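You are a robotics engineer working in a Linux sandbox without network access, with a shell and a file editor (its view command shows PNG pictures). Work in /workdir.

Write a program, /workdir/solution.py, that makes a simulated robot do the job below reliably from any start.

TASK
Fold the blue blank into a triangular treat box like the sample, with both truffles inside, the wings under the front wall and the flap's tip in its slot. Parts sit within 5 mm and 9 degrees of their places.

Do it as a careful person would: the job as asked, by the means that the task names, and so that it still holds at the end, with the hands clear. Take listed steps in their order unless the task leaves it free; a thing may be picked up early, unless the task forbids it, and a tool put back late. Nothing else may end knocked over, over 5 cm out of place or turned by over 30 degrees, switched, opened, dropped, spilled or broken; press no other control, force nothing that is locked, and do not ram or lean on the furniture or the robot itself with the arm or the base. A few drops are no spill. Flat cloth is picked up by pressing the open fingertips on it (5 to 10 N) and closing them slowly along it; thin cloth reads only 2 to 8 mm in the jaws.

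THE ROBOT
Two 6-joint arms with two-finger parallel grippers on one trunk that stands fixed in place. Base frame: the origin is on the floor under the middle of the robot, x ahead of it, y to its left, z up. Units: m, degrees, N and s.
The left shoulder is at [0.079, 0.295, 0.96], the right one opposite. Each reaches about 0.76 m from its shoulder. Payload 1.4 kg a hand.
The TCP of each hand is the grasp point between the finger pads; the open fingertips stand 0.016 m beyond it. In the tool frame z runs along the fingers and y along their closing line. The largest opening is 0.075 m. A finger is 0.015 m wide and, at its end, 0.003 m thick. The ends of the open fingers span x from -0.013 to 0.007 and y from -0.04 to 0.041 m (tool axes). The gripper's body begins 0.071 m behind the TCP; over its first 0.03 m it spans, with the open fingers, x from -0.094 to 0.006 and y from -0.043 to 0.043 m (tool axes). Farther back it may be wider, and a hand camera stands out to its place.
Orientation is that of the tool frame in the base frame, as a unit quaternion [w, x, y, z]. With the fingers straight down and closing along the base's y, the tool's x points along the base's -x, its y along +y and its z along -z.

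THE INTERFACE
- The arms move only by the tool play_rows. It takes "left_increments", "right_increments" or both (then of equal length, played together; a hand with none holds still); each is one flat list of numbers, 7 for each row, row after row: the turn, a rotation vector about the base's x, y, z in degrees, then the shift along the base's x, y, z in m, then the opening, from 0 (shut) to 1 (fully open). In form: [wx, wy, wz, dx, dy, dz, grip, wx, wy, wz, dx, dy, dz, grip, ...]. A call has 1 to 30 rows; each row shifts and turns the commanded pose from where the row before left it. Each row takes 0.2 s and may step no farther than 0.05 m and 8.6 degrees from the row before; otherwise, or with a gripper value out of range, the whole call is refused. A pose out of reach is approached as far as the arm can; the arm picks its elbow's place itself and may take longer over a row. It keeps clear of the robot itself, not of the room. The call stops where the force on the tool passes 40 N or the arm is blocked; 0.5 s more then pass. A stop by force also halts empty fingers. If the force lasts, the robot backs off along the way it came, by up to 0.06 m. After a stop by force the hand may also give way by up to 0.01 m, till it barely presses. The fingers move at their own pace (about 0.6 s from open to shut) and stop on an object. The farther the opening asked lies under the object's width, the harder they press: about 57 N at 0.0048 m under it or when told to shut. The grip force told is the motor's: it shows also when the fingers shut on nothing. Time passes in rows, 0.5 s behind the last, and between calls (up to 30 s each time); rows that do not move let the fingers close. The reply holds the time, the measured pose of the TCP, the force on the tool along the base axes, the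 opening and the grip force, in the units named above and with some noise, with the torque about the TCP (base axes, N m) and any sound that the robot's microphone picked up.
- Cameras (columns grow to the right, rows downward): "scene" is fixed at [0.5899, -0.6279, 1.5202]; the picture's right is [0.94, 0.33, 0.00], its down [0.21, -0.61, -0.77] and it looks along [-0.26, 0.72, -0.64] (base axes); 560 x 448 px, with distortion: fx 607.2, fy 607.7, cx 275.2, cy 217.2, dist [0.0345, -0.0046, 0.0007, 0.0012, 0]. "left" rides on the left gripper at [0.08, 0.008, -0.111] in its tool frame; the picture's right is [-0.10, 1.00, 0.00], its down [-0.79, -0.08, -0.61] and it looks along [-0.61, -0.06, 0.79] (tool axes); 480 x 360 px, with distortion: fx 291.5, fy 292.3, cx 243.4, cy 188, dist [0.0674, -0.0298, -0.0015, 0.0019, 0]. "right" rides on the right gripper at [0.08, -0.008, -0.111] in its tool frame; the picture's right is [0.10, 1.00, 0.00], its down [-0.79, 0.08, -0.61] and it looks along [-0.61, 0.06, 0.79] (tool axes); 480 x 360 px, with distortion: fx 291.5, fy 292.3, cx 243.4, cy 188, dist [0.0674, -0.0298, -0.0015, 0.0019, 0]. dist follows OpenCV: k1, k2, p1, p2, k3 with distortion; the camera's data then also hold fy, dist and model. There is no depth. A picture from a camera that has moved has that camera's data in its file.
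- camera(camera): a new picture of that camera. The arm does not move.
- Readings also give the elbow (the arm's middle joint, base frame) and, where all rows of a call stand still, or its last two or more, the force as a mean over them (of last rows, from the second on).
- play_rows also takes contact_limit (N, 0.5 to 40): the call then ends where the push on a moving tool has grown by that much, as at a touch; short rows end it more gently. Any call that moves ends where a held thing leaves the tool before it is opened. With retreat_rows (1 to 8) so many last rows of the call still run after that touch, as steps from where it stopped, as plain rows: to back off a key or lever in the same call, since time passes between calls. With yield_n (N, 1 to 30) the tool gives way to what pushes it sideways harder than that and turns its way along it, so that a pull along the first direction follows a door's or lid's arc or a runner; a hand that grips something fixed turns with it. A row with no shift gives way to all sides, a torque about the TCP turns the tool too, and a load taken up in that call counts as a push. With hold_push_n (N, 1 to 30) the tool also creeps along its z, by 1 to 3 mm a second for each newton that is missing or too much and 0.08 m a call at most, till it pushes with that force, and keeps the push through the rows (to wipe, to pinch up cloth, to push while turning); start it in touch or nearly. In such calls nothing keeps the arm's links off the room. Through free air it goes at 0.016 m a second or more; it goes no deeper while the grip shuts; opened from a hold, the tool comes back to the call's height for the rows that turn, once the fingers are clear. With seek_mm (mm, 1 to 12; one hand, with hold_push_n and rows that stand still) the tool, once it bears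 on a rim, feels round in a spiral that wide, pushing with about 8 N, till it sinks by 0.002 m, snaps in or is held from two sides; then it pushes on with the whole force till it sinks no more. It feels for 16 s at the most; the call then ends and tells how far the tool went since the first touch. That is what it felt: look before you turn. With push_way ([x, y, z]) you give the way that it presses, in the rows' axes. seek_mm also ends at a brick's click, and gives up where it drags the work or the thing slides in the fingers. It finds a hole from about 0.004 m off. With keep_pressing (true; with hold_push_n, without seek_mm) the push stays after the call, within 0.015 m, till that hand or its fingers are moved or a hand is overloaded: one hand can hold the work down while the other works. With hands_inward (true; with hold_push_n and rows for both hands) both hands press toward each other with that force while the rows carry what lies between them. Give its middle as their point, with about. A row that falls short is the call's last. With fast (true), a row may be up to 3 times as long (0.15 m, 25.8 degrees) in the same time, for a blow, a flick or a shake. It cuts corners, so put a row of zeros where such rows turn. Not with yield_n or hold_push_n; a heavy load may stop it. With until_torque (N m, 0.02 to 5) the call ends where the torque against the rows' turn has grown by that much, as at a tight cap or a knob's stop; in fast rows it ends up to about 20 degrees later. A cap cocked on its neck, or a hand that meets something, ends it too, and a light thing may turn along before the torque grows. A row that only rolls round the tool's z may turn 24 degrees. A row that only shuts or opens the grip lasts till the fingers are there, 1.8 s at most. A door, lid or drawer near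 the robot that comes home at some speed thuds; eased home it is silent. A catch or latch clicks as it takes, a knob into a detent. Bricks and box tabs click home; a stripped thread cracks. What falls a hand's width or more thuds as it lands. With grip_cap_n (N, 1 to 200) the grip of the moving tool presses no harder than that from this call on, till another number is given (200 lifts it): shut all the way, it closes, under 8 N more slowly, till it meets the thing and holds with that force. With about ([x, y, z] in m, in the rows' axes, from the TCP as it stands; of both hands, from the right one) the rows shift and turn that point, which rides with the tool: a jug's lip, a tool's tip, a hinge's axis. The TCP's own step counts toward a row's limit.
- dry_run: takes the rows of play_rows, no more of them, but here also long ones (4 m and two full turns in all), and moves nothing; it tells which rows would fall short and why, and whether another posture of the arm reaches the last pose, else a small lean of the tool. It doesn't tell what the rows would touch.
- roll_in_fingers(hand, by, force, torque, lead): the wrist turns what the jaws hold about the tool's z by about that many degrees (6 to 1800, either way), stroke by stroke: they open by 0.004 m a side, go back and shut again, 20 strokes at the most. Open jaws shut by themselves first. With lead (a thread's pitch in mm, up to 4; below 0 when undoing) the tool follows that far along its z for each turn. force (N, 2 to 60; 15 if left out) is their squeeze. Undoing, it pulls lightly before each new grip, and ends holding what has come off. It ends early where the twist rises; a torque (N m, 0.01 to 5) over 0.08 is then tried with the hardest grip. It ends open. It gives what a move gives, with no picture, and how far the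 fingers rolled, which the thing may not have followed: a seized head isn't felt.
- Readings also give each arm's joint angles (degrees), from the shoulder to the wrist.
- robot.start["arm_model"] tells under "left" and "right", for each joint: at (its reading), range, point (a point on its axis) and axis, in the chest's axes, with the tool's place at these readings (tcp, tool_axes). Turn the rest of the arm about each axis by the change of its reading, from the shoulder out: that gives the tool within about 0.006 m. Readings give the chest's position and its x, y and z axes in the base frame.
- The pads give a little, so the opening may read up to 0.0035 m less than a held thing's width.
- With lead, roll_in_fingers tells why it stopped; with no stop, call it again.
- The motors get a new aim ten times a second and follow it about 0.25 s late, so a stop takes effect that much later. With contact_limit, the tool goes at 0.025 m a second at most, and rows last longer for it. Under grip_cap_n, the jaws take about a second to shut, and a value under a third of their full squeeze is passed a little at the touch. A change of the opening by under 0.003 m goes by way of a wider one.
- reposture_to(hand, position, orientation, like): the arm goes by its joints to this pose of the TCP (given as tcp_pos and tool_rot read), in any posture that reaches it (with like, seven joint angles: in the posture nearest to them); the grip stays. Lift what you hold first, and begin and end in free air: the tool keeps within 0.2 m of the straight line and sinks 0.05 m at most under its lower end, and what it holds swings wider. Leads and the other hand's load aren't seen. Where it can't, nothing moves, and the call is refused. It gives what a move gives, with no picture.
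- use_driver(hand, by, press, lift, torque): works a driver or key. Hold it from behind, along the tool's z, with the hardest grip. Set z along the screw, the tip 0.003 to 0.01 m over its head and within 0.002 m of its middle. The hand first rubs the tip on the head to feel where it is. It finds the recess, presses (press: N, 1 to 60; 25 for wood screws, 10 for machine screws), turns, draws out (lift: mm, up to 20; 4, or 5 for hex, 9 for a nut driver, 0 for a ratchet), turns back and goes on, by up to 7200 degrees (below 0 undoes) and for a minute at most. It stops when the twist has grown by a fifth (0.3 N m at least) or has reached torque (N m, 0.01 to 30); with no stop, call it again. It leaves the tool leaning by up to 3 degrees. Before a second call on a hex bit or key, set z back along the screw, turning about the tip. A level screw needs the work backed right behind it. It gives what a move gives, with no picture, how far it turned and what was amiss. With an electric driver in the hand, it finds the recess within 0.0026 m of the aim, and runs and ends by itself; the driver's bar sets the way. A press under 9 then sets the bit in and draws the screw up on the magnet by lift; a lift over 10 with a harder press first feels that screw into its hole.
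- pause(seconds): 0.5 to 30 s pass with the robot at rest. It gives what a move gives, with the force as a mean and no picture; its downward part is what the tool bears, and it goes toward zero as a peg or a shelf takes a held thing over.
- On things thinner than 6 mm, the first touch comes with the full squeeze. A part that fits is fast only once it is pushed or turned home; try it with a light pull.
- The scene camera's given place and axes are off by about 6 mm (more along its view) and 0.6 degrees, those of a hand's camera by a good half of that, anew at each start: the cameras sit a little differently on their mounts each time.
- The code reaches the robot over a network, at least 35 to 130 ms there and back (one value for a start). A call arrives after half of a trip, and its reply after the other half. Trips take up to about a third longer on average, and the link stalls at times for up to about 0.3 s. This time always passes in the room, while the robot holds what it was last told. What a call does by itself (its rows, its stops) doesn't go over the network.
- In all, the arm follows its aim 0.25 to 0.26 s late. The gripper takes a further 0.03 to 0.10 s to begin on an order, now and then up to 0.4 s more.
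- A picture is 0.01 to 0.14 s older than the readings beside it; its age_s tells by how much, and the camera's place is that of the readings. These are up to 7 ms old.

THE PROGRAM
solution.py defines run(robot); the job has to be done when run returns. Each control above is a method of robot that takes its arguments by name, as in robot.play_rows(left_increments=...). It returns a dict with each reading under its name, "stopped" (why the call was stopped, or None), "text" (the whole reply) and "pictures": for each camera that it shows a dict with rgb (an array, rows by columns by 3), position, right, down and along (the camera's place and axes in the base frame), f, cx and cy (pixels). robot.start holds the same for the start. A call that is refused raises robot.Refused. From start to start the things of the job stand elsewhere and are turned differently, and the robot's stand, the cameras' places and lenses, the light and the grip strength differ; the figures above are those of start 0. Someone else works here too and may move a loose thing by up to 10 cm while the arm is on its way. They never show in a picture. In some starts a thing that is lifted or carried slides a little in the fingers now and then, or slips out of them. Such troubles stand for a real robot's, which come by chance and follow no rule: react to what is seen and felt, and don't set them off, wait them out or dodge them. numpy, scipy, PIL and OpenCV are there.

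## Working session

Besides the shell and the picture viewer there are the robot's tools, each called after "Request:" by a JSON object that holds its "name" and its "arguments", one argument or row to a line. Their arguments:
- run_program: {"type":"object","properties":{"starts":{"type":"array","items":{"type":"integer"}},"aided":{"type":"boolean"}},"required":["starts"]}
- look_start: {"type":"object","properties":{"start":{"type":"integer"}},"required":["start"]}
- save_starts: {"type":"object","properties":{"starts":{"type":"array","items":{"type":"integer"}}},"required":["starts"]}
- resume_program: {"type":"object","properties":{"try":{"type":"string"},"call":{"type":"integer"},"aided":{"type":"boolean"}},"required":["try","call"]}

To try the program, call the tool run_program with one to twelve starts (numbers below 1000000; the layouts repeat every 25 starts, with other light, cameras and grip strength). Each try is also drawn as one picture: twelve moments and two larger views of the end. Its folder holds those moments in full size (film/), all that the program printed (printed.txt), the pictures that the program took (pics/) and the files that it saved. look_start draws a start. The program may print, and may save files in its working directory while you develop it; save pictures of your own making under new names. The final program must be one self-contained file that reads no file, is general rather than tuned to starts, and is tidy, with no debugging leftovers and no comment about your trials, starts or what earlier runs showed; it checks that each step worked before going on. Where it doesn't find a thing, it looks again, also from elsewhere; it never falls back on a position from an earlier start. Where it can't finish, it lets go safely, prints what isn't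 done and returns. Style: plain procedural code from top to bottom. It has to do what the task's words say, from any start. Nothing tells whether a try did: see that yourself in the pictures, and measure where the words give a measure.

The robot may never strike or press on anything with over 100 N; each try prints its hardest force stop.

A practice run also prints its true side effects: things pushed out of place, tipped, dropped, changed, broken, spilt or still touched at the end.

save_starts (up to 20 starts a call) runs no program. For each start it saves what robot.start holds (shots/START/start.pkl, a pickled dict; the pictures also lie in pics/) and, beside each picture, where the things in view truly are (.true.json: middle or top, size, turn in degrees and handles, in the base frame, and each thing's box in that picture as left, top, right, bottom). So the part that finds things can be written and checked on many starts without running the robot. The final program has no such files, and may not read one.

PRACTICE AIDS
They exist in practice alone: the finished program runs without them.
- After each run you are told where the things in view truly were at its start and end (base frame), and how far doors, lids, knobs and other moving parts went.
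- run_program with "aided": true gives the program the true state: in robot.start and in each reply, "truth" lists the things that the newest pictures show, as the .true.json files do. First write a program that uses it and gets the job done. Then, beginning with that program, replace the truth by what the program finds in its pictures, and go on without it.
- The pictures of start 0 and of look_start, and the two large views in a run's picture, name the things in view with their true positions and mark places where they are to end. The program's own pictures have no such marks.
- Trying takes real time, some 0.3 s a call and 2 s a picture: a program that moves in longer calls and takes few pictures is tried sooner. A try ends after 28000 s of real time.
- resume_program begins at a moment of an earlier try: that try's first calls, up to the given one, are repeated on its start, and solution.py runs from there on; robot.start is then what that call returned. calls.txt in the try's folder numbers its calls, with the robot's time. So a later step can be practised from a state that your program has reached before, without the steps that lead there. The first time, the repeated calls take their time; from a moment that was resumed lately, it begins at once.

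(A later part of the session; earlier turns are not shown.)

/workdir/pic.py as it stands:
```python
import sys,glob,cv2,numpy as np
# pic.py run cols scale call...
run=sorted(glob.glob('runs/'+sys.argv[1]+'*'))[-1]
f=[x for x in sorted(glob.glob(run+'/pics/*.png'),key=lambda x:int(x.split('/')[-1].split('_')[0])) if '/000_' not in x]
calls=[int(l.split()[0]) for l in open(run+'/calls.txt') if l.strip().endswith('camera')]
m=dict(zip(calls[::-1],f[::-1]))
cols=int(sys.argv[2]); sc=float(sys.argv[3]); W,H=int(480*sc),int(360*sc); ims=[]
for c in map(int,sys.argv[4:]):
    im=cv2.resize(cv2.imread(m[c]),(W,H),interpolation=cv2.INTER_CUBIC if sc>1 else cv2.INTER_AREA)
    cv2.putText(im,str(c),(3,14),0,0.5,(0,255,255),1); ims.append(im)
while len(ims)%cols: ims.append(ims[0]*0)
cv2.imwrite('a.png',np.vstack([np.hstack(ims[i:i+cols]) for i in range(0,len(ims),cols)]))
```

View /workdir/runs/115_start234/film.png

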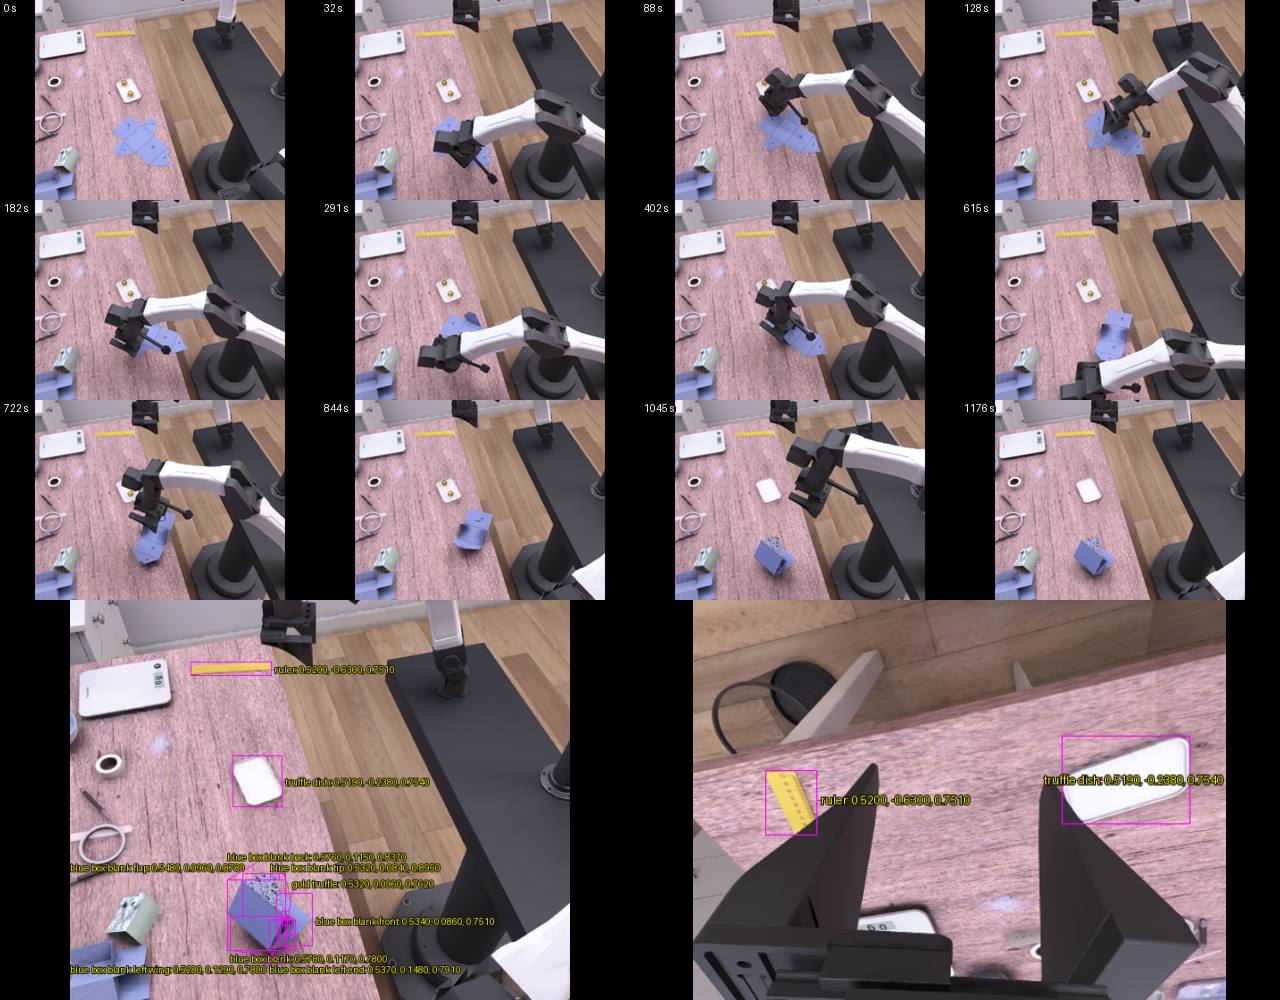

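```bash
cd /workdir && cat p2/d_shut.py
```

```text
# ---------------------------------------------------------------- closing the box, with both hands
# The right hand's two fingertips push the front, the left hand pushes the back against them.

RIDGE = 72.2  # from the back's crease
PROP = 36  # where the left hand's lower finger bears on the back
BRACE = 2.5  # N with which the hands hold the walls shut


def polar(length, angle):
    return length * np.array([cos(angle), sin(angle)])


def at_front(angle, overlap, tilt, beyond=0):
    """The right hand's pose whose two open fingers hold the front at this angle, reaching overlap below its edge."""
    x, z = polar(LENGTH['front'], angle) - polar(overlap, max(126 - tilt, angle)) + polar(CARD / 2, angle - 90)
    return crease('front') @ shift(x - beyond, 0, z) @ turn_z(180) @ turn_y(-tilt) @ DOWN @ shift(x=7)


def at_back(angle, height, lean, tilt, beyond=0, bend=0, opening=0):
    """The left hand's pose, leaning outward, whose lower finger holds the back at this angle, height from its crease."""
    face = max(107 - lean, angle + bend)
    end = polar(RIDGE, angle) + polar(LENGTH['flap'], angle + bend)
    off_face = polar(CARD / 2 + 3 * max(0, sin(180 - lean - face)), face - 90)
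    x, z = end - polar(RIDGE + LENGTH['flap'] - height, face) + off_face - polar(opening / 2, -lean)
    return fingers(crease('back'), x - beyond, 0, z, -lean, tilt, outward(crease('back')))


def sweep_back(deepest=108):
    """The right hand pins the base while the left bends the raised back over with its shut fingers."""
    def pin():
        return blank()['base'] @ shift(0, -20, 0.5) @ turn_z(90) @ turn_y(-43) @ DOWN

    def under(angle, tilts, beyond=0):
        height, lean, tilt = (np.interp(angle, (24, 64), ends) for ends in ((104, 62), (34, 60), tilts))
        return at_back(angle, height, lean, tilt, beyond)

    def before():
        return under(angle_of('back'), tilts, -12)
    rest = rest_angle(deepest)
    tilts = choose('left', lambda t: [under(20, t, -12), under(rest - 8, t, -25), under(64, t), under(deepest, t)],
                   [(first, last) for first in TILTS for last in TILTS if last >= first], 'the back')
    aim('right', lambda: shift(z=90) @ pin() @ shift(z=-40), 30)
    move('right', pin() @ shift(z=-50), pin() @ shift(z=-8), opening=0, step=12)
    settle('right', 1.5)
    move('right', pin(), press=9)
    st('pinned', 'right', cam='right')
    aim('left', lambda: shift(z=45) @ before(), 30)
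    move('left', shift(z=25) @ before(), before(), opening=0, step=10)
    settle('left', 1.5)
    st('before', cam='left', name='back')
    move('left', *[under(a, tilts) for a in np.linspace(angle_of('back'), deepest, 16)], still=3)
    st('swept', cam='left', name='back')
    move('left', *[under(a, tilts) for a in np.linspace(deepest, rest - 8, 10)], under(rest - 8, tilts, -25), still=0)
    move('left', eased('left', shift(z=50) @ tip_pose('left', 'aim')), still=0)
    expect('back', rest, 6)
    move('right', pin() @ shift(z=-10), pin() @ shift(z=-70))
    may_have_moved(8, 4)


def flap_sweep(first, last):
    """Lean and opening with which the left hand's upper finger holds the flap at angles from first to last."""
    keys = []
    for angle in np.linspace(first, last, 25):
        x, z = polar(RIDGE - PROP, 120) + polar(22, 120 + angle) + polar(CARD / 2, 30 + angle) - polar(CARD / 2, 30)
        keys.append((angle, np.degrees(np.arctan2(z, -x)), np.hypot(x, z)))
    return np.array(keys)


def wall_stages():
    """The stages of shutting the walls.

    Each holds the front's angle, the right hand's overlap, the back's angle, where the left hand bears on it,
    that hand's lean, the flap's give and the push. Low walls are pushed by their top edges, which cannot lift
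    the blank. If the flap is bent, the front goes in ahead of it."""
    front, back = angle_of('front'), angle_of('back')
    overlap = min(27, LENGTH['front'] * sin(front) - 13)
    if angle_of('flap') < 12:
        stages = [(front, overlap, back, 96, 8, 0, 0), (max(front, 38), overlap, 86, 96, 12, 6, 0),
                  (max(front, 50), overlap, 95, 70, 50, 0, 0.4), (72, 27, 102, 45, 60, 0, 0.9),
                  (100, 27, 110, PROP, 60, 0, 1.5)]
    else:
        stages = [(front, overlap, back, 50, 60, 0, 0), (75, 27, back, 50, 60, 0, 0.4),
                  (95, 27, 88, 45, 60, 0, 0.9), (112, 27, 104, PROP, 60, 0, 1.5)]
    return np.array(stages + [(120, 27, 120, PROP, 60, 0, BRACE)])


def shut_walls():
    """Both hands push the walls shut against each other; gives the left hand's tilt."""
    def left(tilt):
        return at_back(*stages[0, 2:5], tilt, -8 - stages[0, 4] / 4)

    def right(tilt):
        return at_front(*stages[0, :2], tilt, -8)

    def above(tilt):
        return shift(z=45) @ at_back(stages[0, 2], 96, 8, tilt, -10)
    stages = wall_stages()
    tilt = choose('left', lambda t: [above(t), left(t), at_back(100, PROP, 60, t),
                                     at_back(120, PROP, 25, t, opening=32)], TILTS, 'the back')
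    slant = choose('right', lambda t: [right(t), at_front(120, 27, t, 3)], (42, 45), 'the front')
    aim('right', lambda: shift(z=105) @ right(slant), FULL_OPENING)
    move('right', shift(z=40) @ right(slant), shift(z=10) @ right(slant), step=12)
    aim('left', lambda: above(tilt), 30)
    move('left', shift(z=30) @ left(tilt), left(tilt), opening=0, step=10)
    settle('left', 1.5)
    move('right', right(slant), step=5)
    settle('right', 1.5)
    st('before', cam='left', name='back')
    across, risen = blank()['base'][:3, 1], 0
    for first, last in zip(stages, stages[1:]):
        rows = {hand: [] for hand in HANDS}
        for front, overlap, *back, bend, push in np.linspace(first, last, 7)[1:]:
            rows['right'] += plan('right', [at_front(front, overlap + risen, slant)], push=push * across, step=30, turn=8)
            rows['left'] += plan('left', [at_back(*back, tilt, bend=bend)], push=-push * across, step=30, turn=8)
        play(rows, still=0)
        risen = np.clip(tip_pose('right')[2, 3] - tip_pose('right', 'aim')[2, 3], 0, 15)
        st('pushed L %s %s R %s' % (where('left', 'back'), (inv(crease('back')) @ tip_pose('left', 'aim'))[:3, 3], (inv(crease('front')) @ tip_pose('right', 'aim'))[:3, 3]), 'right', cam='right', name='front')
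    expect('front', rest_angle(120), 15)
    expect('back', rest_angle(130), 15)
    state['doubt']['flap'] = 30
    return tilt


def shut_flap(tilt):
    """The left hand opens along the back, turns its upper finger over the ridge and shuts till the tip has clicked home.

    It stops as soon as the jaws feel resistance: a tip that has missed its slot would be bent."""
    def turn_to(leans, widths, still, push=BRACE):
        poses = [at_back(120, PROP, lean, tilt, opening=width) for lean, width in zip(leans, widths)]
        move('left', *poses, opening=widths, push=-push * blank()['base'][:3, 1], still=still, cap=8)
    keys = flap_sweep(0, 120)
    turn_to([63] * 7 + [60, 55, 50, 45], np.minimum(np.arange(1, 12) / 7, 1) * keys[0, 2], 2)
    st('spread', cam='right', name='back')
    widths = np.arange(keys[0, 2], 33, -JAW_STEP)[1:]
    state['sounds'] = ''
    turn_to(np.interp(widths, keys[::-1, 2], keys[::-1, 1]), widths, 3)
    st('flap', cam='right', name='back')
    for width in np.arange(widths[-1], 16, -JAW_STEP)[1:]:
        clicked = 'click' in state['sounds']
        if state['left']['squeeze'] > 3:
            break
        regardless(lambda: turn_to([18], [width], 3, BRACE / 2))
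        st('home', cam='right', name='back')
        if clicked:
            break
    if 'click' in state['sounds']:
        expect_latched()
    may_have_moved(15, 8)
    regardless(lambda: play({'left': plan('left', [at_back(120, PROP, 25, tilt, opening=50)], 50),
                             'right': plan('right', [tip_pose('right', 'aim')])}))
    back_off('left', 60)
    back_off('right', 40)


def press_ends():
    """Both hands push the ends inward against each other, with the sides of their shut fingers."""
    def at_end(hand, angle, lean, tilt, side):
        x, z = polar(36, angle) + polar(3.5, angle - 90)
        return fingers(crease(hand + ' end'), x, 0, z, -lean, tilt, side)

    def beside(hand, *hold):
        return shift(*clear[hand] * crease(hand + ' end')[:3, 0]) @ at_end(hand, 90, *hold)
    clear = {hand: LENGTH['left end'] * max(0, cos(angle_of(hand + ' end'))) + 12 for hand in HANDS}
    angle = 94 if is_latched() else 100
    options = {'left': [(22, 0, -1), (22, 12, -1), (22, 25, -1), (22, 25, 1), (22, 35, 1)],
               'right': [(lean, tilt, 1) for lean in (22, 17, 12, 7, 2) for tilt in (35, 40, 45, 50, 55)]}
    holds = {hand: choose(hand, lambda hold: [shift(z=35) @ beside(hand, *hold), at_end(hand, angle, *hold)],
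                          options[hand], 'the %s end' % hand) for hand in HANDS}
    print('   holds', holds)
    for hand in HANDS[::-1]:
        aim(hand, lambda: shift(z=35) @ beside(hand, *holds[hand]), 30)
        move(hand, beside(hand, *holds[hand]), opening=0, step=10)
        settle(hand, 1.5)
        st('beside', hand, cam=hand, name=hand + ' end')
    goals = {hand: at_end(hand, angle, *holds[hand]) for hand in HANDS}
    for _ in range(2):
        play({hand: plan(hand, [goals[hand]], step=3) for hand in HANDS}, 4)
        st('pressed %s' % where('left', 'left end'), 'right', cam='right', name='right end')
        for hand in HANDS:
            outside = crease(hand + ' end')[:3, 0]
            short = np.clip(outside @ gap(goals[hand], tip_pose(hand))[:3], 0, 10)
            goals[hand] = shift(*-short * outside) @ goals[hand]
    for name in ENDS:
        expect(name, 92, 10)
    may_have_moved(12, 8)
    play({hand: plan(hand, [shift(z=z) @ beside(hand, *holds[hand]) for z in (0, 35)], step=8) for hand in HANDS})
```

```bash
cd /workdir && python3 pic.py 115_start234 3 1 522 525 528 532 535 563; sed -n 520,570p runs/115_start234/calls.txt | cut -c1-200; cat runs/115_start234/printed.txt
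```

```text
520 937.2 s play_rows
521 941.5 s play_rows
522 941.6 s camera
523 946.5 s play_rows
524 951.0 s play_rows
525 951.1 s camera
526 956.0 s play_rows
527 960.5 s play_rows
528 960.6 s camera
529 965.5 s play_rows
530 967.1 s play_rows
531 972.2 s play_rows
532 972.3 s camera
533 975.5 s play_rows
534 979.4 s play_rows
535 979.5 s camera
536 981.6 s play_rows
537 982.8 s play_rows
538 984.0 s play_rows
539 985.2 s play_rows
540 986.5 s play_rows
541 987.9 s play_rows
542 989.1 s play_rows
543 990.3 s play_rows
544 991.5 s play_rows
545 992.7 s play_rows
546 994.7 s play_rows
547 996.5 s play_rows
548 998.3 s play_rows
549 1000.2 s play_rows
550 1002.0 s play_rows
551 1005.2 s play_rows
552 1008.6 s play_rows
553 1010.5 s play_rows
554 1011.9 s play_rows
555 1013.3 s play_rows
556 1014.8 s play_rows
557 1016.2 s play_rows
558 1017.6 s play_rows
559 1019.2 s play_rows
560 1020.5 s play_rows
561 1025.9 s play_rows
562 1028.4 s play_rows
563 1028.5 s camera
564 1036.9 s play_rows
565 1037.0 s camera
566 1045.3 s play_rows
567 1045.4 s camera
568 1055.1 s play_rows
569 1055.2 s camera
570 1069.5 s play_rows
folding the ends: the arm was stopped in row 8 (left hand): the arm was blocked (hand on something outside); the commanded pose is now the measured one
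raising the front: the blank's next place is out of reach
shutting the box: the blank is not to be seen
The box is not finished; 2 of 2 truffles are inside. Stopped while shutting the box: the blank is not to be seen.
```

View /workdir/a.png

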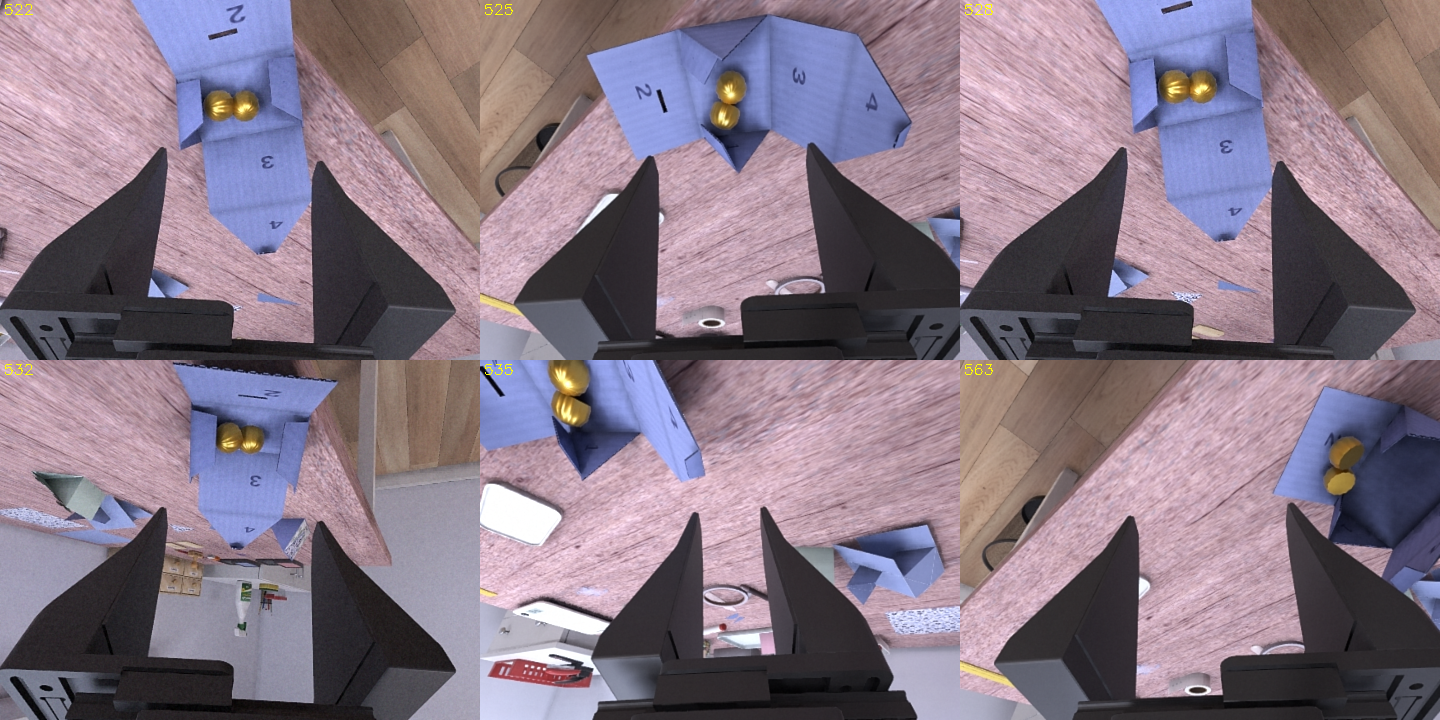

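```bash
cd /workdir && cat p2/e_job.py; ls runs/115_start234/ runs/115_start234/film
```

```text
# ---------------------------------------------------------------- the job

LOW_END = 18.5  # no finger gets under an end that has risen less


def lowest_end():
    return min(map(angle_of, ENDS))


def draw_back(hand):
    """Take a hand off the blank; the right one keeps a truffle that it holds."""
    arm = state[hand]
    arm['aim'] = arm['q']
    if tip_pose(hand)[2, 3] < TABLE + free_height() - 10:
        loaded = hand == 'right' and holds_truffle()
        move(hand, tip_pose(hand), opening=0 if loaded else min(FULL_OPENING, arm['width'] + 10))
        back_off(hand, 50)


def clear_hands(hands):
    """Draw both hands back and park the given ones; what fails is tried again after the other moves."""
    moves = [(draw_back, hand) for hand in HANDS] + [(park, hand) for hand in hands]
    for action, hand in moves:
        try:
            action(hand)
        except (Trouble, state['robot'].Refused):
            if len(moves) < 10:
                moves.append((action, hand))


def insist(what, missing, step, tries=6, allowed=0, review=survey):
    """Repeat a step until the pictures show nothing missing; toward the last try a little is allowed."""
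    state['to do'] = what
    for attempt in range(tries):
        if missing() <= allowed * attempt / tries:
            return
        try:
            step()
            review()
            state['slack'] = 1
        except Trouble as trouble:
            print('%s: %s' % (what, trouble))
            state['slack'] = 0.4
            clear_hands(['left'] if review is count_truffles else ['right'])
            may_have_moved(30, 15)
            may_have_bent(*set(FOLDS) - {'tip'})
            review()
    if missing() > allowed:
        raise Trouble('it did not work in %d tries' % tries)


def get_bearings(hand):
    """Look at the blank from several sides, which tells how far this arm's readings are off."""
    survey(hand)
    for lean in (22, -22) if hand == 'left' else (15, -12):
        travel(hand, view_of(hand, blank()['base'][:3, 3], free_height() - 20, lean))
        look(hand)


def spot_blank():
    """The blank's place in the scene camera's picture; the left arm moves about while it may be hiding it."""
    found = []
    for x, y in ((340, 400), (330, 210), (240, 480), (300, 40)):
        travel('left', eased('left', upright('left', (x, y, TABLE + 190), 0)))
        found.append(flat_blank(state['robot'].camera(camera='scene')['pictures']['scene']))
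        print('   spot', found[-1])
        if found[-1][0] > 0.75:
            break
    return max(found)[1]


def find_blank():
    """Find the blank with the scene camera and the left hand's, and choose the places to work on it."""
    state['to do'] = 'looking for the blank'
    grip('left', 0)
    calibrate_camera('right')
    state['left']['empty squeeze'] = state['left']['squeeze']
    calibrate_camera('left')
    for _ in range(3):
        try:
            state['estimate'][PLACE] = spot_blank()
            get_bearings('left')
        except Trouble:
            continue
        x, y, _ = state['estimate'][PLACE]
        shoulder = state['left']['point'][0]
        state['home'] = np.array([min(x, shoulder[0] + np.sqrt(max(0, 495 ** 2 - (y - shoulder[1]) ** 2)), 495), y])
        state['closing place'] = np.array([min(state['home'][0], max(x - 35, 440), 480), y - np.clip(y - 170, 0, 25), -26])
        return
    raise Trouble('it is not to be seen')


def work_place(turn):
    """The blank's first place, its ridge this far turned from the left arm's direction."""
    return np.array([*state['home'], heading('left', state['home'])[0] + turn])


def askew(place):
    """The angle between the blank's ridge and the left arm's direction."""
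    return wrap(place[2] - heading('left', place)[0])


def bring_to(place, distance=25, turn=10):
    """Carry the blank until it is this near to a place."""
    for carries in range(4):
        now, slack = state['estimate'][PLACE], state['slack'] + 0.25 * carries
        if np.linalg.norm(now[:2] - place[:2]) < distance * slack and abs(wrap(now[2] - place[2])) < turn * slack:
            return
        carry(place)
        survey()


def present_ends():
    """Turn the blank until the creases of its ends point along the left arm."""
    def cost(place):
        drift = place[:2] - state['home']
        return (max(0, abs(askew(place) - 82) - 5) + max(0, np.linalg.norm(drift) - 20) / 2
                + max(0, -drift[0] - 10) + max(0, heading('left', place)[1] - 520) / 2)
    highest = max(map(angle_of, ENDS))
    for pushes in range(8):
        if cost(state['estimate'][PLACE]) < (12 if highest < LOW_END else 25) * state['slack'] ** 2 + 4 * pushes:
            return
        if highest > 60:
            return bring_to(work_place(82))
        push_flat(cost)


def work_on_ends():
    """Fold the lower end one stage further."""
    present_ends()
    name = min(ENDS, key=lambda end: angle_of(end) - 3 * (end == ENDS[0]) + 100 * (angle_of(end) > 89))
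    if angle_of(name) < LOW_END:
        lift(name)
    elif angle_of(name) < 55:
        fold(name, (142, 130))
    else:
        scoop(name, 0, 170)


def work_on_wing(name, turn):
    bring_to(work_place(turn))
    fold_wing(name)


def work_on_wall(name):
    bring_to(state['closing place'])
    raise_wall(name)


def work_on_tip():
    """Bend the tip up; then crease it flat and set it just past square, at which it finds the slot best."""
    bring_to(state['closing place'], 35, 15)
    if angle_of('tip') < 25:
        turn_tip(130, 90, 6)
        inspect_tip(65)
    elif scoop('tip', 0, 178):
        inspect_tip(95)
        slope = slope_of('back', 'flap') + 91.5
        turn_tip(slope, slope, crease('tip')[2, 3] - TABLE)
        inspect_tip(93)
        state['tip as set'] = angle_of('tip')


def straighten(name):
    """Pinch an end that leans outward and set it upright; the right one is first brought within reach."""
    if name == 'right end':
        bring_to(work_place(100), 30, 20)
    carry(state['estimate'][PLACE].copy(), [name])


def work_on_back():
    bring_to(state['closing place'], 20, 8)
    park('left')
    if not state['right']['seen']:
        get_bearings('right')
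    sweep_back()
    park('right')


def inspect_box():
    """Look with both hands: the left one's camera shows the long walls best, the right one's the ends."""
    park('right')
    if not is_latched():
        may_have_bent('front', 'back')
    survey('left')
    inside = truffles_inside('left')
    park('left')
    may_have_bent(*ENDS)
    if is_latched():
        expect_latched()
    travel('right', view_of('right', blank()['base'][:3, 3], free_height()), FULL_OPENING)
    look('right')
    if is_latched() and an_end_shows():
        look('right')
    state['inside'] = min(truffles_inside('right'), inside, key=len)
    state['tip outside'] = is_latched() and tip_shows()
    park('right')


def an_end_shows():
    """Whether the right hand's picture shows a blue sliver beside the shut box; notes the ends' angles that explain it."""
    picture, camera = state['right']['picture'], tip_pose('right') @ state['right']['mount']
    tint = blueness(picture) - state['right']['midblue']
    for name in ENDS:
        trials = []
        for angle in range(60, 93, 2):
            expect(name, angle, 2)
            trials.append((cover(picture, tint, camera, blank(), 3), angle))
        angle = max(trials)[1]
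        expect(name, angle, 6 if angle < 90 else 2)
    return lowest_end() < 90


def tip_shows():
    """Whether the right hand's picture shows the blue tip lying on the patterned front."""
    picture, camera = state['right']['picture'], tip_pose('right') @ state['right']['mount']
    spots = [[(x + aside, y, 0) for aside in (-3, 0, 3) for y in (155, 157)] for x in (-16, 0, 16)]
    left, middle, right = sample(blueness(picture), project(picture, camera, apply(blank()['flap'], spots))).mean(1)
    return middle - (left + right) / 2 > 0.04


def shut_box():
    """Shut the walls and the flap; first press the ends in if they lean outward, as they must stop the back."""
    bring_to(state['closing place'], 90, 36)
    park('left')
    if is_latched() or lowest_end() < 87 - 3 * state['presses']:
        state['presses'] += 1
        press_ends()
    else:
        state['presses'] = 0
        shut_flap(shut_walls())


def fill_and_shut():
    """Put the truffles in and shut the box; a truffle that turns out to lie outside is fetched again."""
    def ajar():
        return max(105 - angle_of('back'), 85 - lowest_end()) if len(state['inside']) >= 2 else 0
    for _ in range(4):
        park('left')
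        insist('putting the truffles in', lambda: 2 - len(state['inside']), fill, 8, review=count_truffles)
        checkpoint('filled')
        inspect_box()
        insist('shutting the box', ajar, shut_box, 8, 4, inspect_box)
        if len(state['inside']) >= 2 or is_latched():
            break
    if len(state['inside']) < 2:
        raise Trouble('a truffle lies outside')
    if state['tip outside']:
        raise Trouble('the flap has caught with its tip outside the slot')


def fold_box():
    find_blank()
    checkpoint('found')
    insist('folding the ends', lambda: 89 - lowest_end(), work_on_ends, 36, 5)
    checkpoint('ends')
    for name, turn in 2 * (('right wing', 143), ('left wing', 35)):  # each shows best while the other is folded
        insist('folding the ' + name, lambda: 74 - angle_of(name), lambda: work_on_wing(name, turn), 6, 12)
    checkpoint('wings')
    insist('raising the back', lambda: 14 - angle_of('back'), lambda: work_on_wall('back'), 6)
    checkpoint('raised')
    insist('bending the tip', lambda: abs(state['tip as set'] - 92.5) - 4, work_on_tip, 10, 3)
    checkpoint('tip')
    insist('raising the front', lambda: 26 - angle_of('front'), lambda: work_on_wall('front'), 6, 10)
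    for name in ENDS[::-1]:
        insist('setting the %s upright' % name, lambda: 86 - angle_of(name), lambda: straighten(name), 4, 5)
    checkpoint('front')
    insist('folding the back', lambda: 42 - angle_of('back'), work_on_back, 6)
    checkpoint('back')
    fill_and_shut()


def put_truffle_back():
    """Set a truffle that the right hand still holds down where it was taken from."""
    for _ in range(3):
        if not holds_truffle():
            return
        clear_hands(['left'])
        try:
            travel('right', shift(z=40) @ state['taken from'], 0)
            move('right', state['taken from'], step=10)
            grip('right', TRUFFLE + 10)
        except (Trouble, state['robot'].Refused) as trouble:
            print('putting the truffle back: %s' % trouble)


def run(robot):
    set_up(robot)
    try:
        fold_box()
        print('The box is shut with both truffles inside.')
    except (Trouble, robot.Refused) as trouble:
        print('The box is not finished; %d of 2 truffles are inside. Stopped while %s: %s.'
              % (len(state['inside']), state['to do'], trouble))
    put_truffle_back()
    clear_hands(HANDS)
runs/115_start234/:
calls.txt
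film
film.png
pics
printed.txt
solution.py

runs/115_start234/film:
00_0s.png
01_32s.png
02_88s.png
03_128s.png
04_182s.png
05_291s.png
06_402s.png
07_615s.png
08_722s.png
09_844s.png
10_1045s.png
11_1176s.png
```

```bash
cd /workdir && cat p2/d_fold.py
```

```text
# ---------------------------------------------------------------- creasing, with the left hand
# The fingers close across the crease: the inner one is on the parent's side, the outer one
# beyond the panel. Lean is their turn about the crease, tilt their slant along it.

TILTS = (8, 12, 16, 20, 25, 30, 35, 40)
JAW_STEP = 3.5  # smaller changes of the opening go by way of a wider one
LENGTH = {'front': 68, 'back': 73, 'flap': 44.5, 'tip': 9.1, 'left end': 58.4, 'right end': 58.4}


def outward(H):
    """+1 if the frame's y points away from the left shoulder, else -1."""
    return 1 if H[:2, 1] @ (H[:2, 3] - state['left']['point'][0][:2]) > 0 else -1


def fingers(H, x, y, z, lean, tilt, side):
    """The pose with the middle of the fingertips at x, y, z in a crease's frame."""
    return H @ shift(x, y, z) @ turn_y(-lean) @ turn_z(90 * side) @ turn_y(-tilt) @ DOWN


def astride(name, inner, y, lean, opening, tilt, lift=0):
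    """The pose with the inner fingertip at x = inner on the parent, pressed flat on the table."""
    H = blank()['base'] @ CREASE[name]
    x, z = inner + opening / 2 * cos(lean), lift + 0.04 * tilt + opening / 2 * sin(lean)
    return fingers(H, x, y, z, lean, tilt, outward(H))


def view_of(hand, point, height, lean=0):
    """A pose at that height which has the point in the free part of the hand camera's picture."""
    def pose(tilt):
        far = (height / cos(lean) - 32 * sin(tilt)) / (cos(tilt) - 0.35 * sin(tilt))
        return (shift(*point) @ turn_z(heading(hand, point)[0] + lean) @ turn_x(lean) @ turn_y(-tilt) @ DOWN
                @ shift(0.35 * far - 32, 0, -far))
    return pose(choose(hand, lambda tilt: [pose(tilt)], range(8, 50, 4), 'a view'))


def survey(hand='left', opening=FULL_OPENING):
    """Look at the whole blank from above; if need be from other sides too, searching ever wider."""
    for higher, lean, *wider in ((0, 0, 60, 25), (25, 20, 130, 50), (90, 0, 130, 180), (90, -20, 200, 180), (150, 0, 0, 0)):
        travel(hand, view_of(hand, blank()['base'][:3, 3], free_height() + higher, lean), opening)
        if look(hand):
            return
        may_have_moved(*wider)
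    raise Trouble('the blank is not to be seen')


def back_off(hand, distance=30):
    pose = tip_pose(hand, 'aim')
    move(hand, *[eased(hand, pose @ shift(z=-d)) for d in (distance / 2, distance)], still=1)


def aim(hand, pose, opening, height=None):
    """Go to a pose near the blank and look from there; pose() follows the estimate."""
    for _ in range(3):
        travel(hand, eased(hand, pose()), opening, height)
        if not look(hand):
            break
        if np.linalg.norm(gap(tip_pose(hand), pose())[:3]) < 20:
            return
    raise Trouble('the blank is not where it was')


def pushed(spot, way, angle):
    """How the flat blank moves in its own frame when its edge is pushed at spot until it has turned by angle."""
    middle, gyration = np.array([0, 11]), 75
    lever = (spot[0] - middle[0]) * sin(way) - (spot[1] - middle[1]) * cos(way)
    pivot = shift(*(middle + gyration ** 2 / lever * np.array([-sin(way), cos(way)])))
    return pivot @ turn_z(np.sign(lever) * angle) @ inv(pivot)


def place_of(T):
    return np.array([*T[:2, 3], np.degrees(np.arctan2(T[1, 0], T[0, 0]))])


def push_flat(cost):
    """Push an edge of the flat blank along the table with a finger's inner face, to the place of least cost."""
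    edges = [((50, -90), 180), ((38, -103), 90), ((50, 95), 180), ((25, 134.2), -137)]
    edges += [((86, -37.8), 120), ((84, 14), -120)] if max(map(angle_of, ENDS)) < 4 else []
    edges += [((-x, y), 180 - way) for (x, y), way in edges]
    edges = [((x, y), way) for (x, y), way in edges
             if apply(blank()['base'], (x - 10 * cos(way), y - 10 * sin(way), 0))[0] > state['home'][0] - 85]
    pushes = sorted(((spot, way, angle) for spot, way in edges for angle in (10, 20, 32)),
                    key=lambda push: cost(place_of(blank()['base'] @ pushed(*push))))

    def poses(option):
        (spot, way, angle), lean, tilt = option
        edge = shift(*spot) @ turn_z(way + 180)
        side = outward(blank()['base'] @ pushed(spot, way, angle / 2) @ edge)
        stops = [(0, 10, 35), (0, 10, 0)] + [(a, -12 * (a > 0), 0) for a in np.linspace(0, angle, 5)]
        return [fingers(blank()['base'] @ pushed(spot, way, a) @ edge, x - 20 * cos(lean), 0, z + 20 * sin(lean),
                        -lean, tilt, side) for a, x, z in stops]
    options = [(push, *slant) for push in pushes[:12] for slant in ((10, 10), (10, 25), (28, 10), (28, 25), (10, 40))]
    option = choose('left', poses, options, 'the blank')
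    aim('left', lambda: poses(option)[0], 40)
    move('left', *poses(option)[1:], press=5, step=8)
    state['estimate'][PLACE] = way_to(place_of(blank()['base'] @ pushed(*option[0])))[-1]
    may_have_moved(20 + option[0][2] / 2, 8 + option[0][2] / 2)
    survey()


def lift(name):
    """First fold of a low end: catch its point against the pinned crease and lean the hand over."""
    length, y = LENGTH[name], 5 * outward(crease(name))
    tilt = choose('left', lambda t: [astride(name, 0, y, lean, length, t) for lean in (0, 28, 56)], TILTS, 'the ' + name)
    opening = min(FULL_OPENING, length + 6)
    inner, lean = length + 2.5 - opening, -0.5
    aim('left', lambda: astride(name, inner, y, 0, opening, tilt, 35 + height_of(name)), opening)
    move('left', astride(name, inner, y, lean, opening, tilt, 6))
    settle('left')
    for _ in range(7):
        pressed = astride(name, inner, y, lean, opening, tilt)
        move('left', pressed, press=20, still=3)
        uneven = state['left']['torque'] @ crease(name)[:3, 1] / (0.01 * opening) - 0.1
        st('down %.1f %.2f' % (lean, uneven), name=name)
        if abs(uneven) < 0.3:
            break
        lean -= np.clip(uneven * 0.75, -0.8, 0.8)
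    for cap, still in ((5, 6), (9, 2)):
        try:
            grip('left', opening - 15, still, cap)
        except Slipped:
            move('left', pressed, press=20, cap=5)
        st('caught', name=name)
        if state['left']['width'] < opening - 2.5:
            break
    inner, poses = length - 0.5 - state['left']['width'], []
    for angle in np.arange(8, 57, 8):
        x, z = length * cos(angle) - min(inner, 0), length * sin(angle)
        poses.append(astride(name, inner, y, lean + np.degrees(np.arctan2(z, x)), np.hypot(x, z) - max(inner, 0), tilt))
    move('left', *poses, press=20, turn=8.4, still=0, cap=10)
    st('leaned', cam='left', name=name)
    regardless(lambda: move('left', poses[-1], opening=min(FULL_OPENING, state['left']['width'] + 10), still=1))
    back_off('left')
    expect(name, rest_angle(angle), 10)
    may_have_moved(8, 4)


def check_pinch(name):
    """Shut jaws with card between them read a little wider, or squeeze harder, than empty ones."""
    arm = state['left']
    if arm['width'] > 3 or arm['width'] < 0.1 and arm['squeeze'] < 1.12 * arm['empty squeeze']:
        state['doubt'][name] = 20
        raise Trouble('the fingers missed the ' + name)


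def slope_of(*names):
    return sum(angle_of(n) for n in names)


def at_tip(way, tilt, drop=0, spot=None):
    """The pose that pinches the tip near its crease, the fingers at this angle to the table."""
    H = crease('tip') @ turn_y(slope_of('back', 'flap')) @ shift(z=-drop)
    spot = way if spot is None else spot
    return fingers(H, 3.5 * cos(spot), 0, 3.5 * sin(spot), way - 90, tilt, outward(H))


def inspect_tip(expected):
    """Look at the tip nearly edge-on, where its angle shows best."""
    def pose(tilt):
        return at_tip(min(130, slope_of('back', 'flap') + expected + 22), tilt) @ shift(z=-35)
    tilt = choose('left', lambda t: [pose(t)], TILTS, 'the tip')
    state['doubt'].update(flap=8, back=6)
    expect('tip', expected, 20)
    aim('left', lambda: pose(tilt), 30)
    expect('tip', expected, 25)
    if not look('left'):
        raise Trouble('the tip is not to be seen')
    expect('tip', angle_of('tip'), 0.5)


def turn_tip(deepest, last, height):
    """Pinch the tip, which stands off the table, turn it to the deepest slope at that height, and back to the last."""
    def around(tilt):
        return at_tip(first, tilt, spot=slope_of('back', 'flap', 'tip'))
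    first, drop = max(42, slope_of('back', 'flap', 'tip')), crease('tip')[2, 3] - TABLE - height
    tilt = choose('left', lambda t: [around(t) @ shift(z=-20), around(t), at_tip(deepest, t, drop)], TILTS, 'the tip')
    aim('left', lambda: around(tilt) @ shift(z=-35), 30)
    move('left', around(tilt) @ shift(z=-12), opening=16, step=10)
    settle('left')
    look('left')
    move('left', around(tilt), step=5)
    settle('left')
    st('around', cam='left', name='tip')
    grip('left', 0)
    st('pinched', cam='left', name='tip')
    check_pinch('tip')
    there = [at_tip(first + (deepest - first) * t, tilt, drop * min(1, 1.5 * t)) for t in np.linspace(0.1, 1, 12)]
    back = [at_tip(deepest + (last - deepest) * t, tilt, drop * (1 - t)) for t in np.linspace(0.2, 1, 5)]
    move('left', *there, turn=8)
    st('rolled', cam='left', name='tip')
    move('left', *back, turn=8, still=1)
    grip('left', 10, still=2)
    back_off('left')
    may_have_moved(10, 5)


def held(name, depth, y, angle, tilt, side, place=None, lag=0):
    """The pose that pinches a panel at this angle, depth from its crease; lag turns the hand on about the pinch."""
    moved = np.eye(4) if place is None else shift(place[0], place[1], TABLE) @ turn_z(place[2]) @ inv(blank()['base'])
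    return fingers(moved @ crease(name), depth * cos(angle), y, depth * sin(angle), angle - 90 + lag, tilt, side)


def reach_for(name, length, y, angle, tilt, side):
    """The pose from which the fingers slide over a raised panel's edge."""
    return held(name, length, y, angle_of(name), tilt, side, lag=angle - angle_of(name)) @ shift(z=-8)


def pinch(name, length, y, tilt, side, angle, opening=24):
    """Take a raised panel by its edge, bringing it to the given angle; gives the depth of the pinch from the crease."""
    def approach():
        now = angle_of(name)
        slant, inset = angle - now, min(14, (length * sin(now) - 6) / sin(angle))
        along, aside = inset / cos(slant), inset * np.tan(np.radians(abs(slant)))
        return held(name, length - along, y, now, tilt, side, lag=slant), aside, along
    aim('left', lambda: approach()[0] @ shift(z=-45), 30)
    pose, spread, inset = approach()
    across = np.sign(angle - angle_of(name)) * np.sign(pose[:3, 1] @ crease(name)[:3, 0])
    pose = pose @ shift(y=across * spread / 2)
    move('left', pose @ shift(z=-15), pose, opening=spread + opening, step=10)
    settle('left', 1.5)
    st('around', cam='left', name=name)
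    if off_aim('left') > 6:
        raise Trouble('the fingers did not get around the ' + name)
    depth = length - inset
    steps = [held(name, depth, y, a, tilt, side, lag=angle - a) for a in np.linspace(angle_of(name), angle, 4)]
    move('left', *steps, opening=[spread + 3, max(spread / 2, 0), 0, 0], step=30, still=3)
    st('pinched', cam='left', name=name)
    check_pinch(name)
    return depth


def let_go(name, expected, spread):
    """Release a pinched panel, and see from straight behind its edge where it has sprung to; False if that does not show."""
    grip('left', 14, still=2)
    back_off('left', 40)
    expect(name, expected, spread)
    may_have_moved(15, 8)
    return look('left')


def fold(name, depths):
    """Pinch a lifted panel and bend it over; the table holds the base."""
    side, length, start = outward(crease(name)), LENGTH[name], max(52, angle_of(name))
    deepest, tilt = choose('left', lambda option: [reach_for(name, length, 0, start, option[1], side)] + [
        held(name, length - 14, 0, a, option[1], side) for a in (start, 90, option[0])],
        [(deepest, tilt) for deepest in depths for tilt in TILTS], 'the ' + name)
    depth = pinch(name, length, 0, tilt, side, start, 14)
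    move('left', *[held(name, depth, 0, a, tilt, side) for a in np.linspace(start, deepest, 14)], press=1, turn=8, still=3)
    st('folded', cam='left', name=name)
    move('left', *[held(name, depth, 0, a, tilt, side) for a in np.linspace(deepest, rest_angle(deepest), 10)], turn=8)
    let_go(name, rest_angle(deepest), 6)


def way_to(place, count=8):
    """Places of the blank from where it is to the given one."""
    now = state['estimate'][PLACE]
    return np.linspace(now, (*place[:2], now[2] + wrap(place[2] - now[2])), count)


def carry(place, ends=ENDS):
    """Pinch a standing end behind its wing and slide the blank toward a place, as far as the arm can in one grip."""
    def poses(option):
        share, angle, tilt, name, y, side = option
        return [reach_for(name, 46, y, angle_of(name), tilt, side)] + [
            held(name, 32, y, a, tilt, side, stop) for a, stop in zip([angle_of(name)] + [angle] * share, way_to(place, 7))]
    options = [(share, angle, tilt, name, 11 * back, side * back) for share in (6, 5, 4, 3, 2) for angle in (100, 90, 110)
               for tilt, side in ((0, 1), (12, 1), (25, -1), (35, -1)) for name, back in zip(ENDS, (-1, 1))
               if name in ends and angle_of(name) > 60]
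    share, angle, tilt, name, y, side = choose('left', poses, options, 'the blank\'s next place')
    depth = pinch(name, 46, y, tilt, side, angle_of(name))
    stops = way_to(place, 13)[:2 * share + 1]
    move('left', *[held(name, depth, y, angle, tilt, side, stop) for stop in stops], turn=6, step=10)
    state['estimate'][PLACE] = stops[-1]
    let_go(name, min(angle, max(angle_of(name), 90)), 8)


def raise_wall(name):
    """Pinch the near end and tip the base over a long wall's crease; the table holds that wall."""
    def poses(option):
        deepest, turn, tilt, side = option
        place = state['estimate'][PLACE] + (0, 0, turn)
        H = panel_frames(place, np.zeros(len(FOLDS)))['base'] @ CREASE[name]
        turned = held('left end', 32, -11, 97, tilt, side, place)
        return [reach_for('left end', 46, -11, angle_of('left end'), tilt, side), held('left end', 32, -11, 97, tilt, side),
                *[H @ turn_y(a) @ inv(H) @ turned for a in np.linspace(0, deepest, 8)]]
    depths, grips = ((54,), ((12, -1), (17, -1))) if name == 'back' else ((66, 58), ((35, 1), (45, 1), (0, -1), (-10, -1)))
    options = [(deepest, turn, *hold) for deepest in depths for hold in grips for turn in (0, 8, -8, 16, -16)]
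    deepest, turn, tilt, side = option = choose('left', poses, options, 'the ' + name)
    pinch('left end', 46, -11, tilt, side, angle_of('left end'))
    path = poses(option)[1:]
    move('left', *path, turn=8)
    st('tipped %s' % (option,), cam='left')
    move('left', *path[:0:-1], turn=8)
    state['estimate'][PLACE] += (0, 0, turn)
    expect(name, rest_angle(deepest), 8)
    let_go('left end', 92, 8)
    state['doubt'][name] = 6


def on_wing(name, angle, end_angle):
    """The pose that pinches a wing, the fingers pointing down its crease, with the wing and its end at these angles."""
    end = PANELS[name][0]
    H = crease(end) @ turn_y(-end_angle) @ inv(CREASE[end]) @ CREASE[name]
    up = np.sign(H[2, 1])
    return H @ turn_y(-angle) @ shift(16, up * 9) @ turn_x(-90 * up) @ DOWN @ turn_y(6)


def fold_wing(name):
    """Pinch the wing of a standing end and roll it inward, pressing the blank on the table so that it stays.

    The end leans outward meanwhile, or the wing's corner would meet the base.
    If the blank has turned with the hand after all, the wing has bent that much less."""
    end = PANELS[name][0]

    def through(*keys):
        return [on_wing(name, *key) for a, b in zip(keys, keys[1:])
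                for key in np.linspace(a, b, 2 + int(np.hypot(*np.subtract(b, a)) / 8))[1:]]

    def there(deepest):
        now = angle_of(name), angle_of(end)
        return [on_wing(name, *now) @ shift(z=-22), on_wing(name, *now),
                *through(now, (max(now[0], 50), now[1]), (125, 73), (deepest, 73))]

    def back(deepest):
        return through((deepest, 73), (125, 75), (rest_angle(deepest) + 4, 100))
    deepest = choose('left', lambda d: there(d) + back(d), (158, 152, 146, 140), 'the ' + name)
    aim('left', lambda: there(deepest)[0] @ shift(z=-23), 24)
    path, way_back, before = there(deepest), back(deepest), blank()['base']
    move('left', *path[:2], opening=16 + angle_of(name) / 6, step=10)
    settle('left', 1.5)
    st('around %s' % (deepest,), cam='left', name=name)
    grip('left', 0)
    st('pinched', name=name)
    check_pinch(name)
    state['doubt'][name] = 40
    move('left', *path[1:], press=8, turn=8.4)
    st('rolled %d' % deepest, cam='left', name=name)
    expect(name, rest_angle(deepest), 20)
    move('left', *way_back, press=8, turn=8.4, still=0)
    move('left', way_back[-1], still=1)
    st('back', cam='left', name=name)
    state['doubt'][end] = 3
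    if not let_go(name, rest_angle(deepest) - 4, 12):
        survey()
    dragged = place_of(inv(before) @ blank()['base'])[2] * (1 if name == 'left wing' else -1)
    print('   dragged', dragged)
    if dragged > 8:
        expect(name, max(20, 74 - dragged), 8)


def scoop_path(name, deepest):
    """Where the inner finger pins the parent, the (lean, opening) of each row, and the angle reached."""
    length, first = LENGTH[name], angle_of(name)
    pinned = min(FULL_OPENING - 4 - length * cos(first), max(length + 3, 28))
    deepest = min(deepest, np.degrees(np.arccos(max(-1, (1 - pinned) / length))))
    keys = [(2, pinned + max(0, length * cos(first)) + 4)]
    for angle in np.arange(first + 10, 100, 10):
        x, z = pinned + length * cos(angle), length * sin(angle)
        lean = np.degrees(np.arctan2(z, x) - np.arcsin(length * sin(first) / np.hypot(x, z)))
        if first < 55 and angle - lean < 62:
            keys.append((lean, x * cos(lean) + z * sin(lean) - 2))
    touch, over = max(6, min(pinned, length) / 2), -1 if name == 'tip' else CARD / 2
    for x, z in ((0, min(12, length / 2)), (touch * cos(deepest), touch * sin(deepest) + over)):
        keys.append((np.degrees(np.arctan2(z, pinned + x)), np.hypot(z, pinned + x)))
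    leans, openings = np.array(keys[::-1]).T
    steps = np.linspace(openings[-1], openings[0], 1 + max(2, int((openings[-1] - openings[0]) / JAW_STEP)))
    return pinned, list(zip(np.interp(steps, np.maximum.accumulate(openings), leans), steps)), deepest


def scoop(name, y, deepest):
    """Pin the parent with one finger and sweep a raised panel over with the other; False if the jaws stalled."""
    def poses(tilt):
        pinned, rows, _ = scoop_path(name, deepest)
        return [astride(name, -pinned, y, *row, tilt) for row in (rows[0], max(rows))]
    tilt = choose('left', poses, TILTS, 'the ' + name)
    aim('left', lambda: shift(z=height_of(name) + 25) @ poses(tilt)[0], FULL_OPENING)
    pinned, rows, reached = scoop_path(name, deepest)
    path, openings = [astride(name, -pinned, y, *row, tilt) for row in rows], [row[1] for row in rows]
    move('left', shift(z=6) @ path[0], opening=openings[0], step=12)
    settle('left')
    move('left', path[0], press=10, still=1)
    st('pinned %.0f reach %.0f' % (pinned, reached), name=name)
    move('left', *path[1:], opening=openings[1:], press=10, turn=4, still=4, cap=6)
    st('scooped', cam='left', name=name)
    stalled = state['left']['squeeze'] > 2
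    move('left', *path[-3::-2], path[0], opening=openings[-3::-2] + openings[:1], press=10, turn=8, still=1)
    move('left', eased('left', shift(z=max(height_of(name), LENGTH[name]) + 15) @ path[0]), still=0)
    expect(name, max(angle_of(name), rest_angle(reached)), 6)
    may_have_moved(6, 3)
    return not stalled
```

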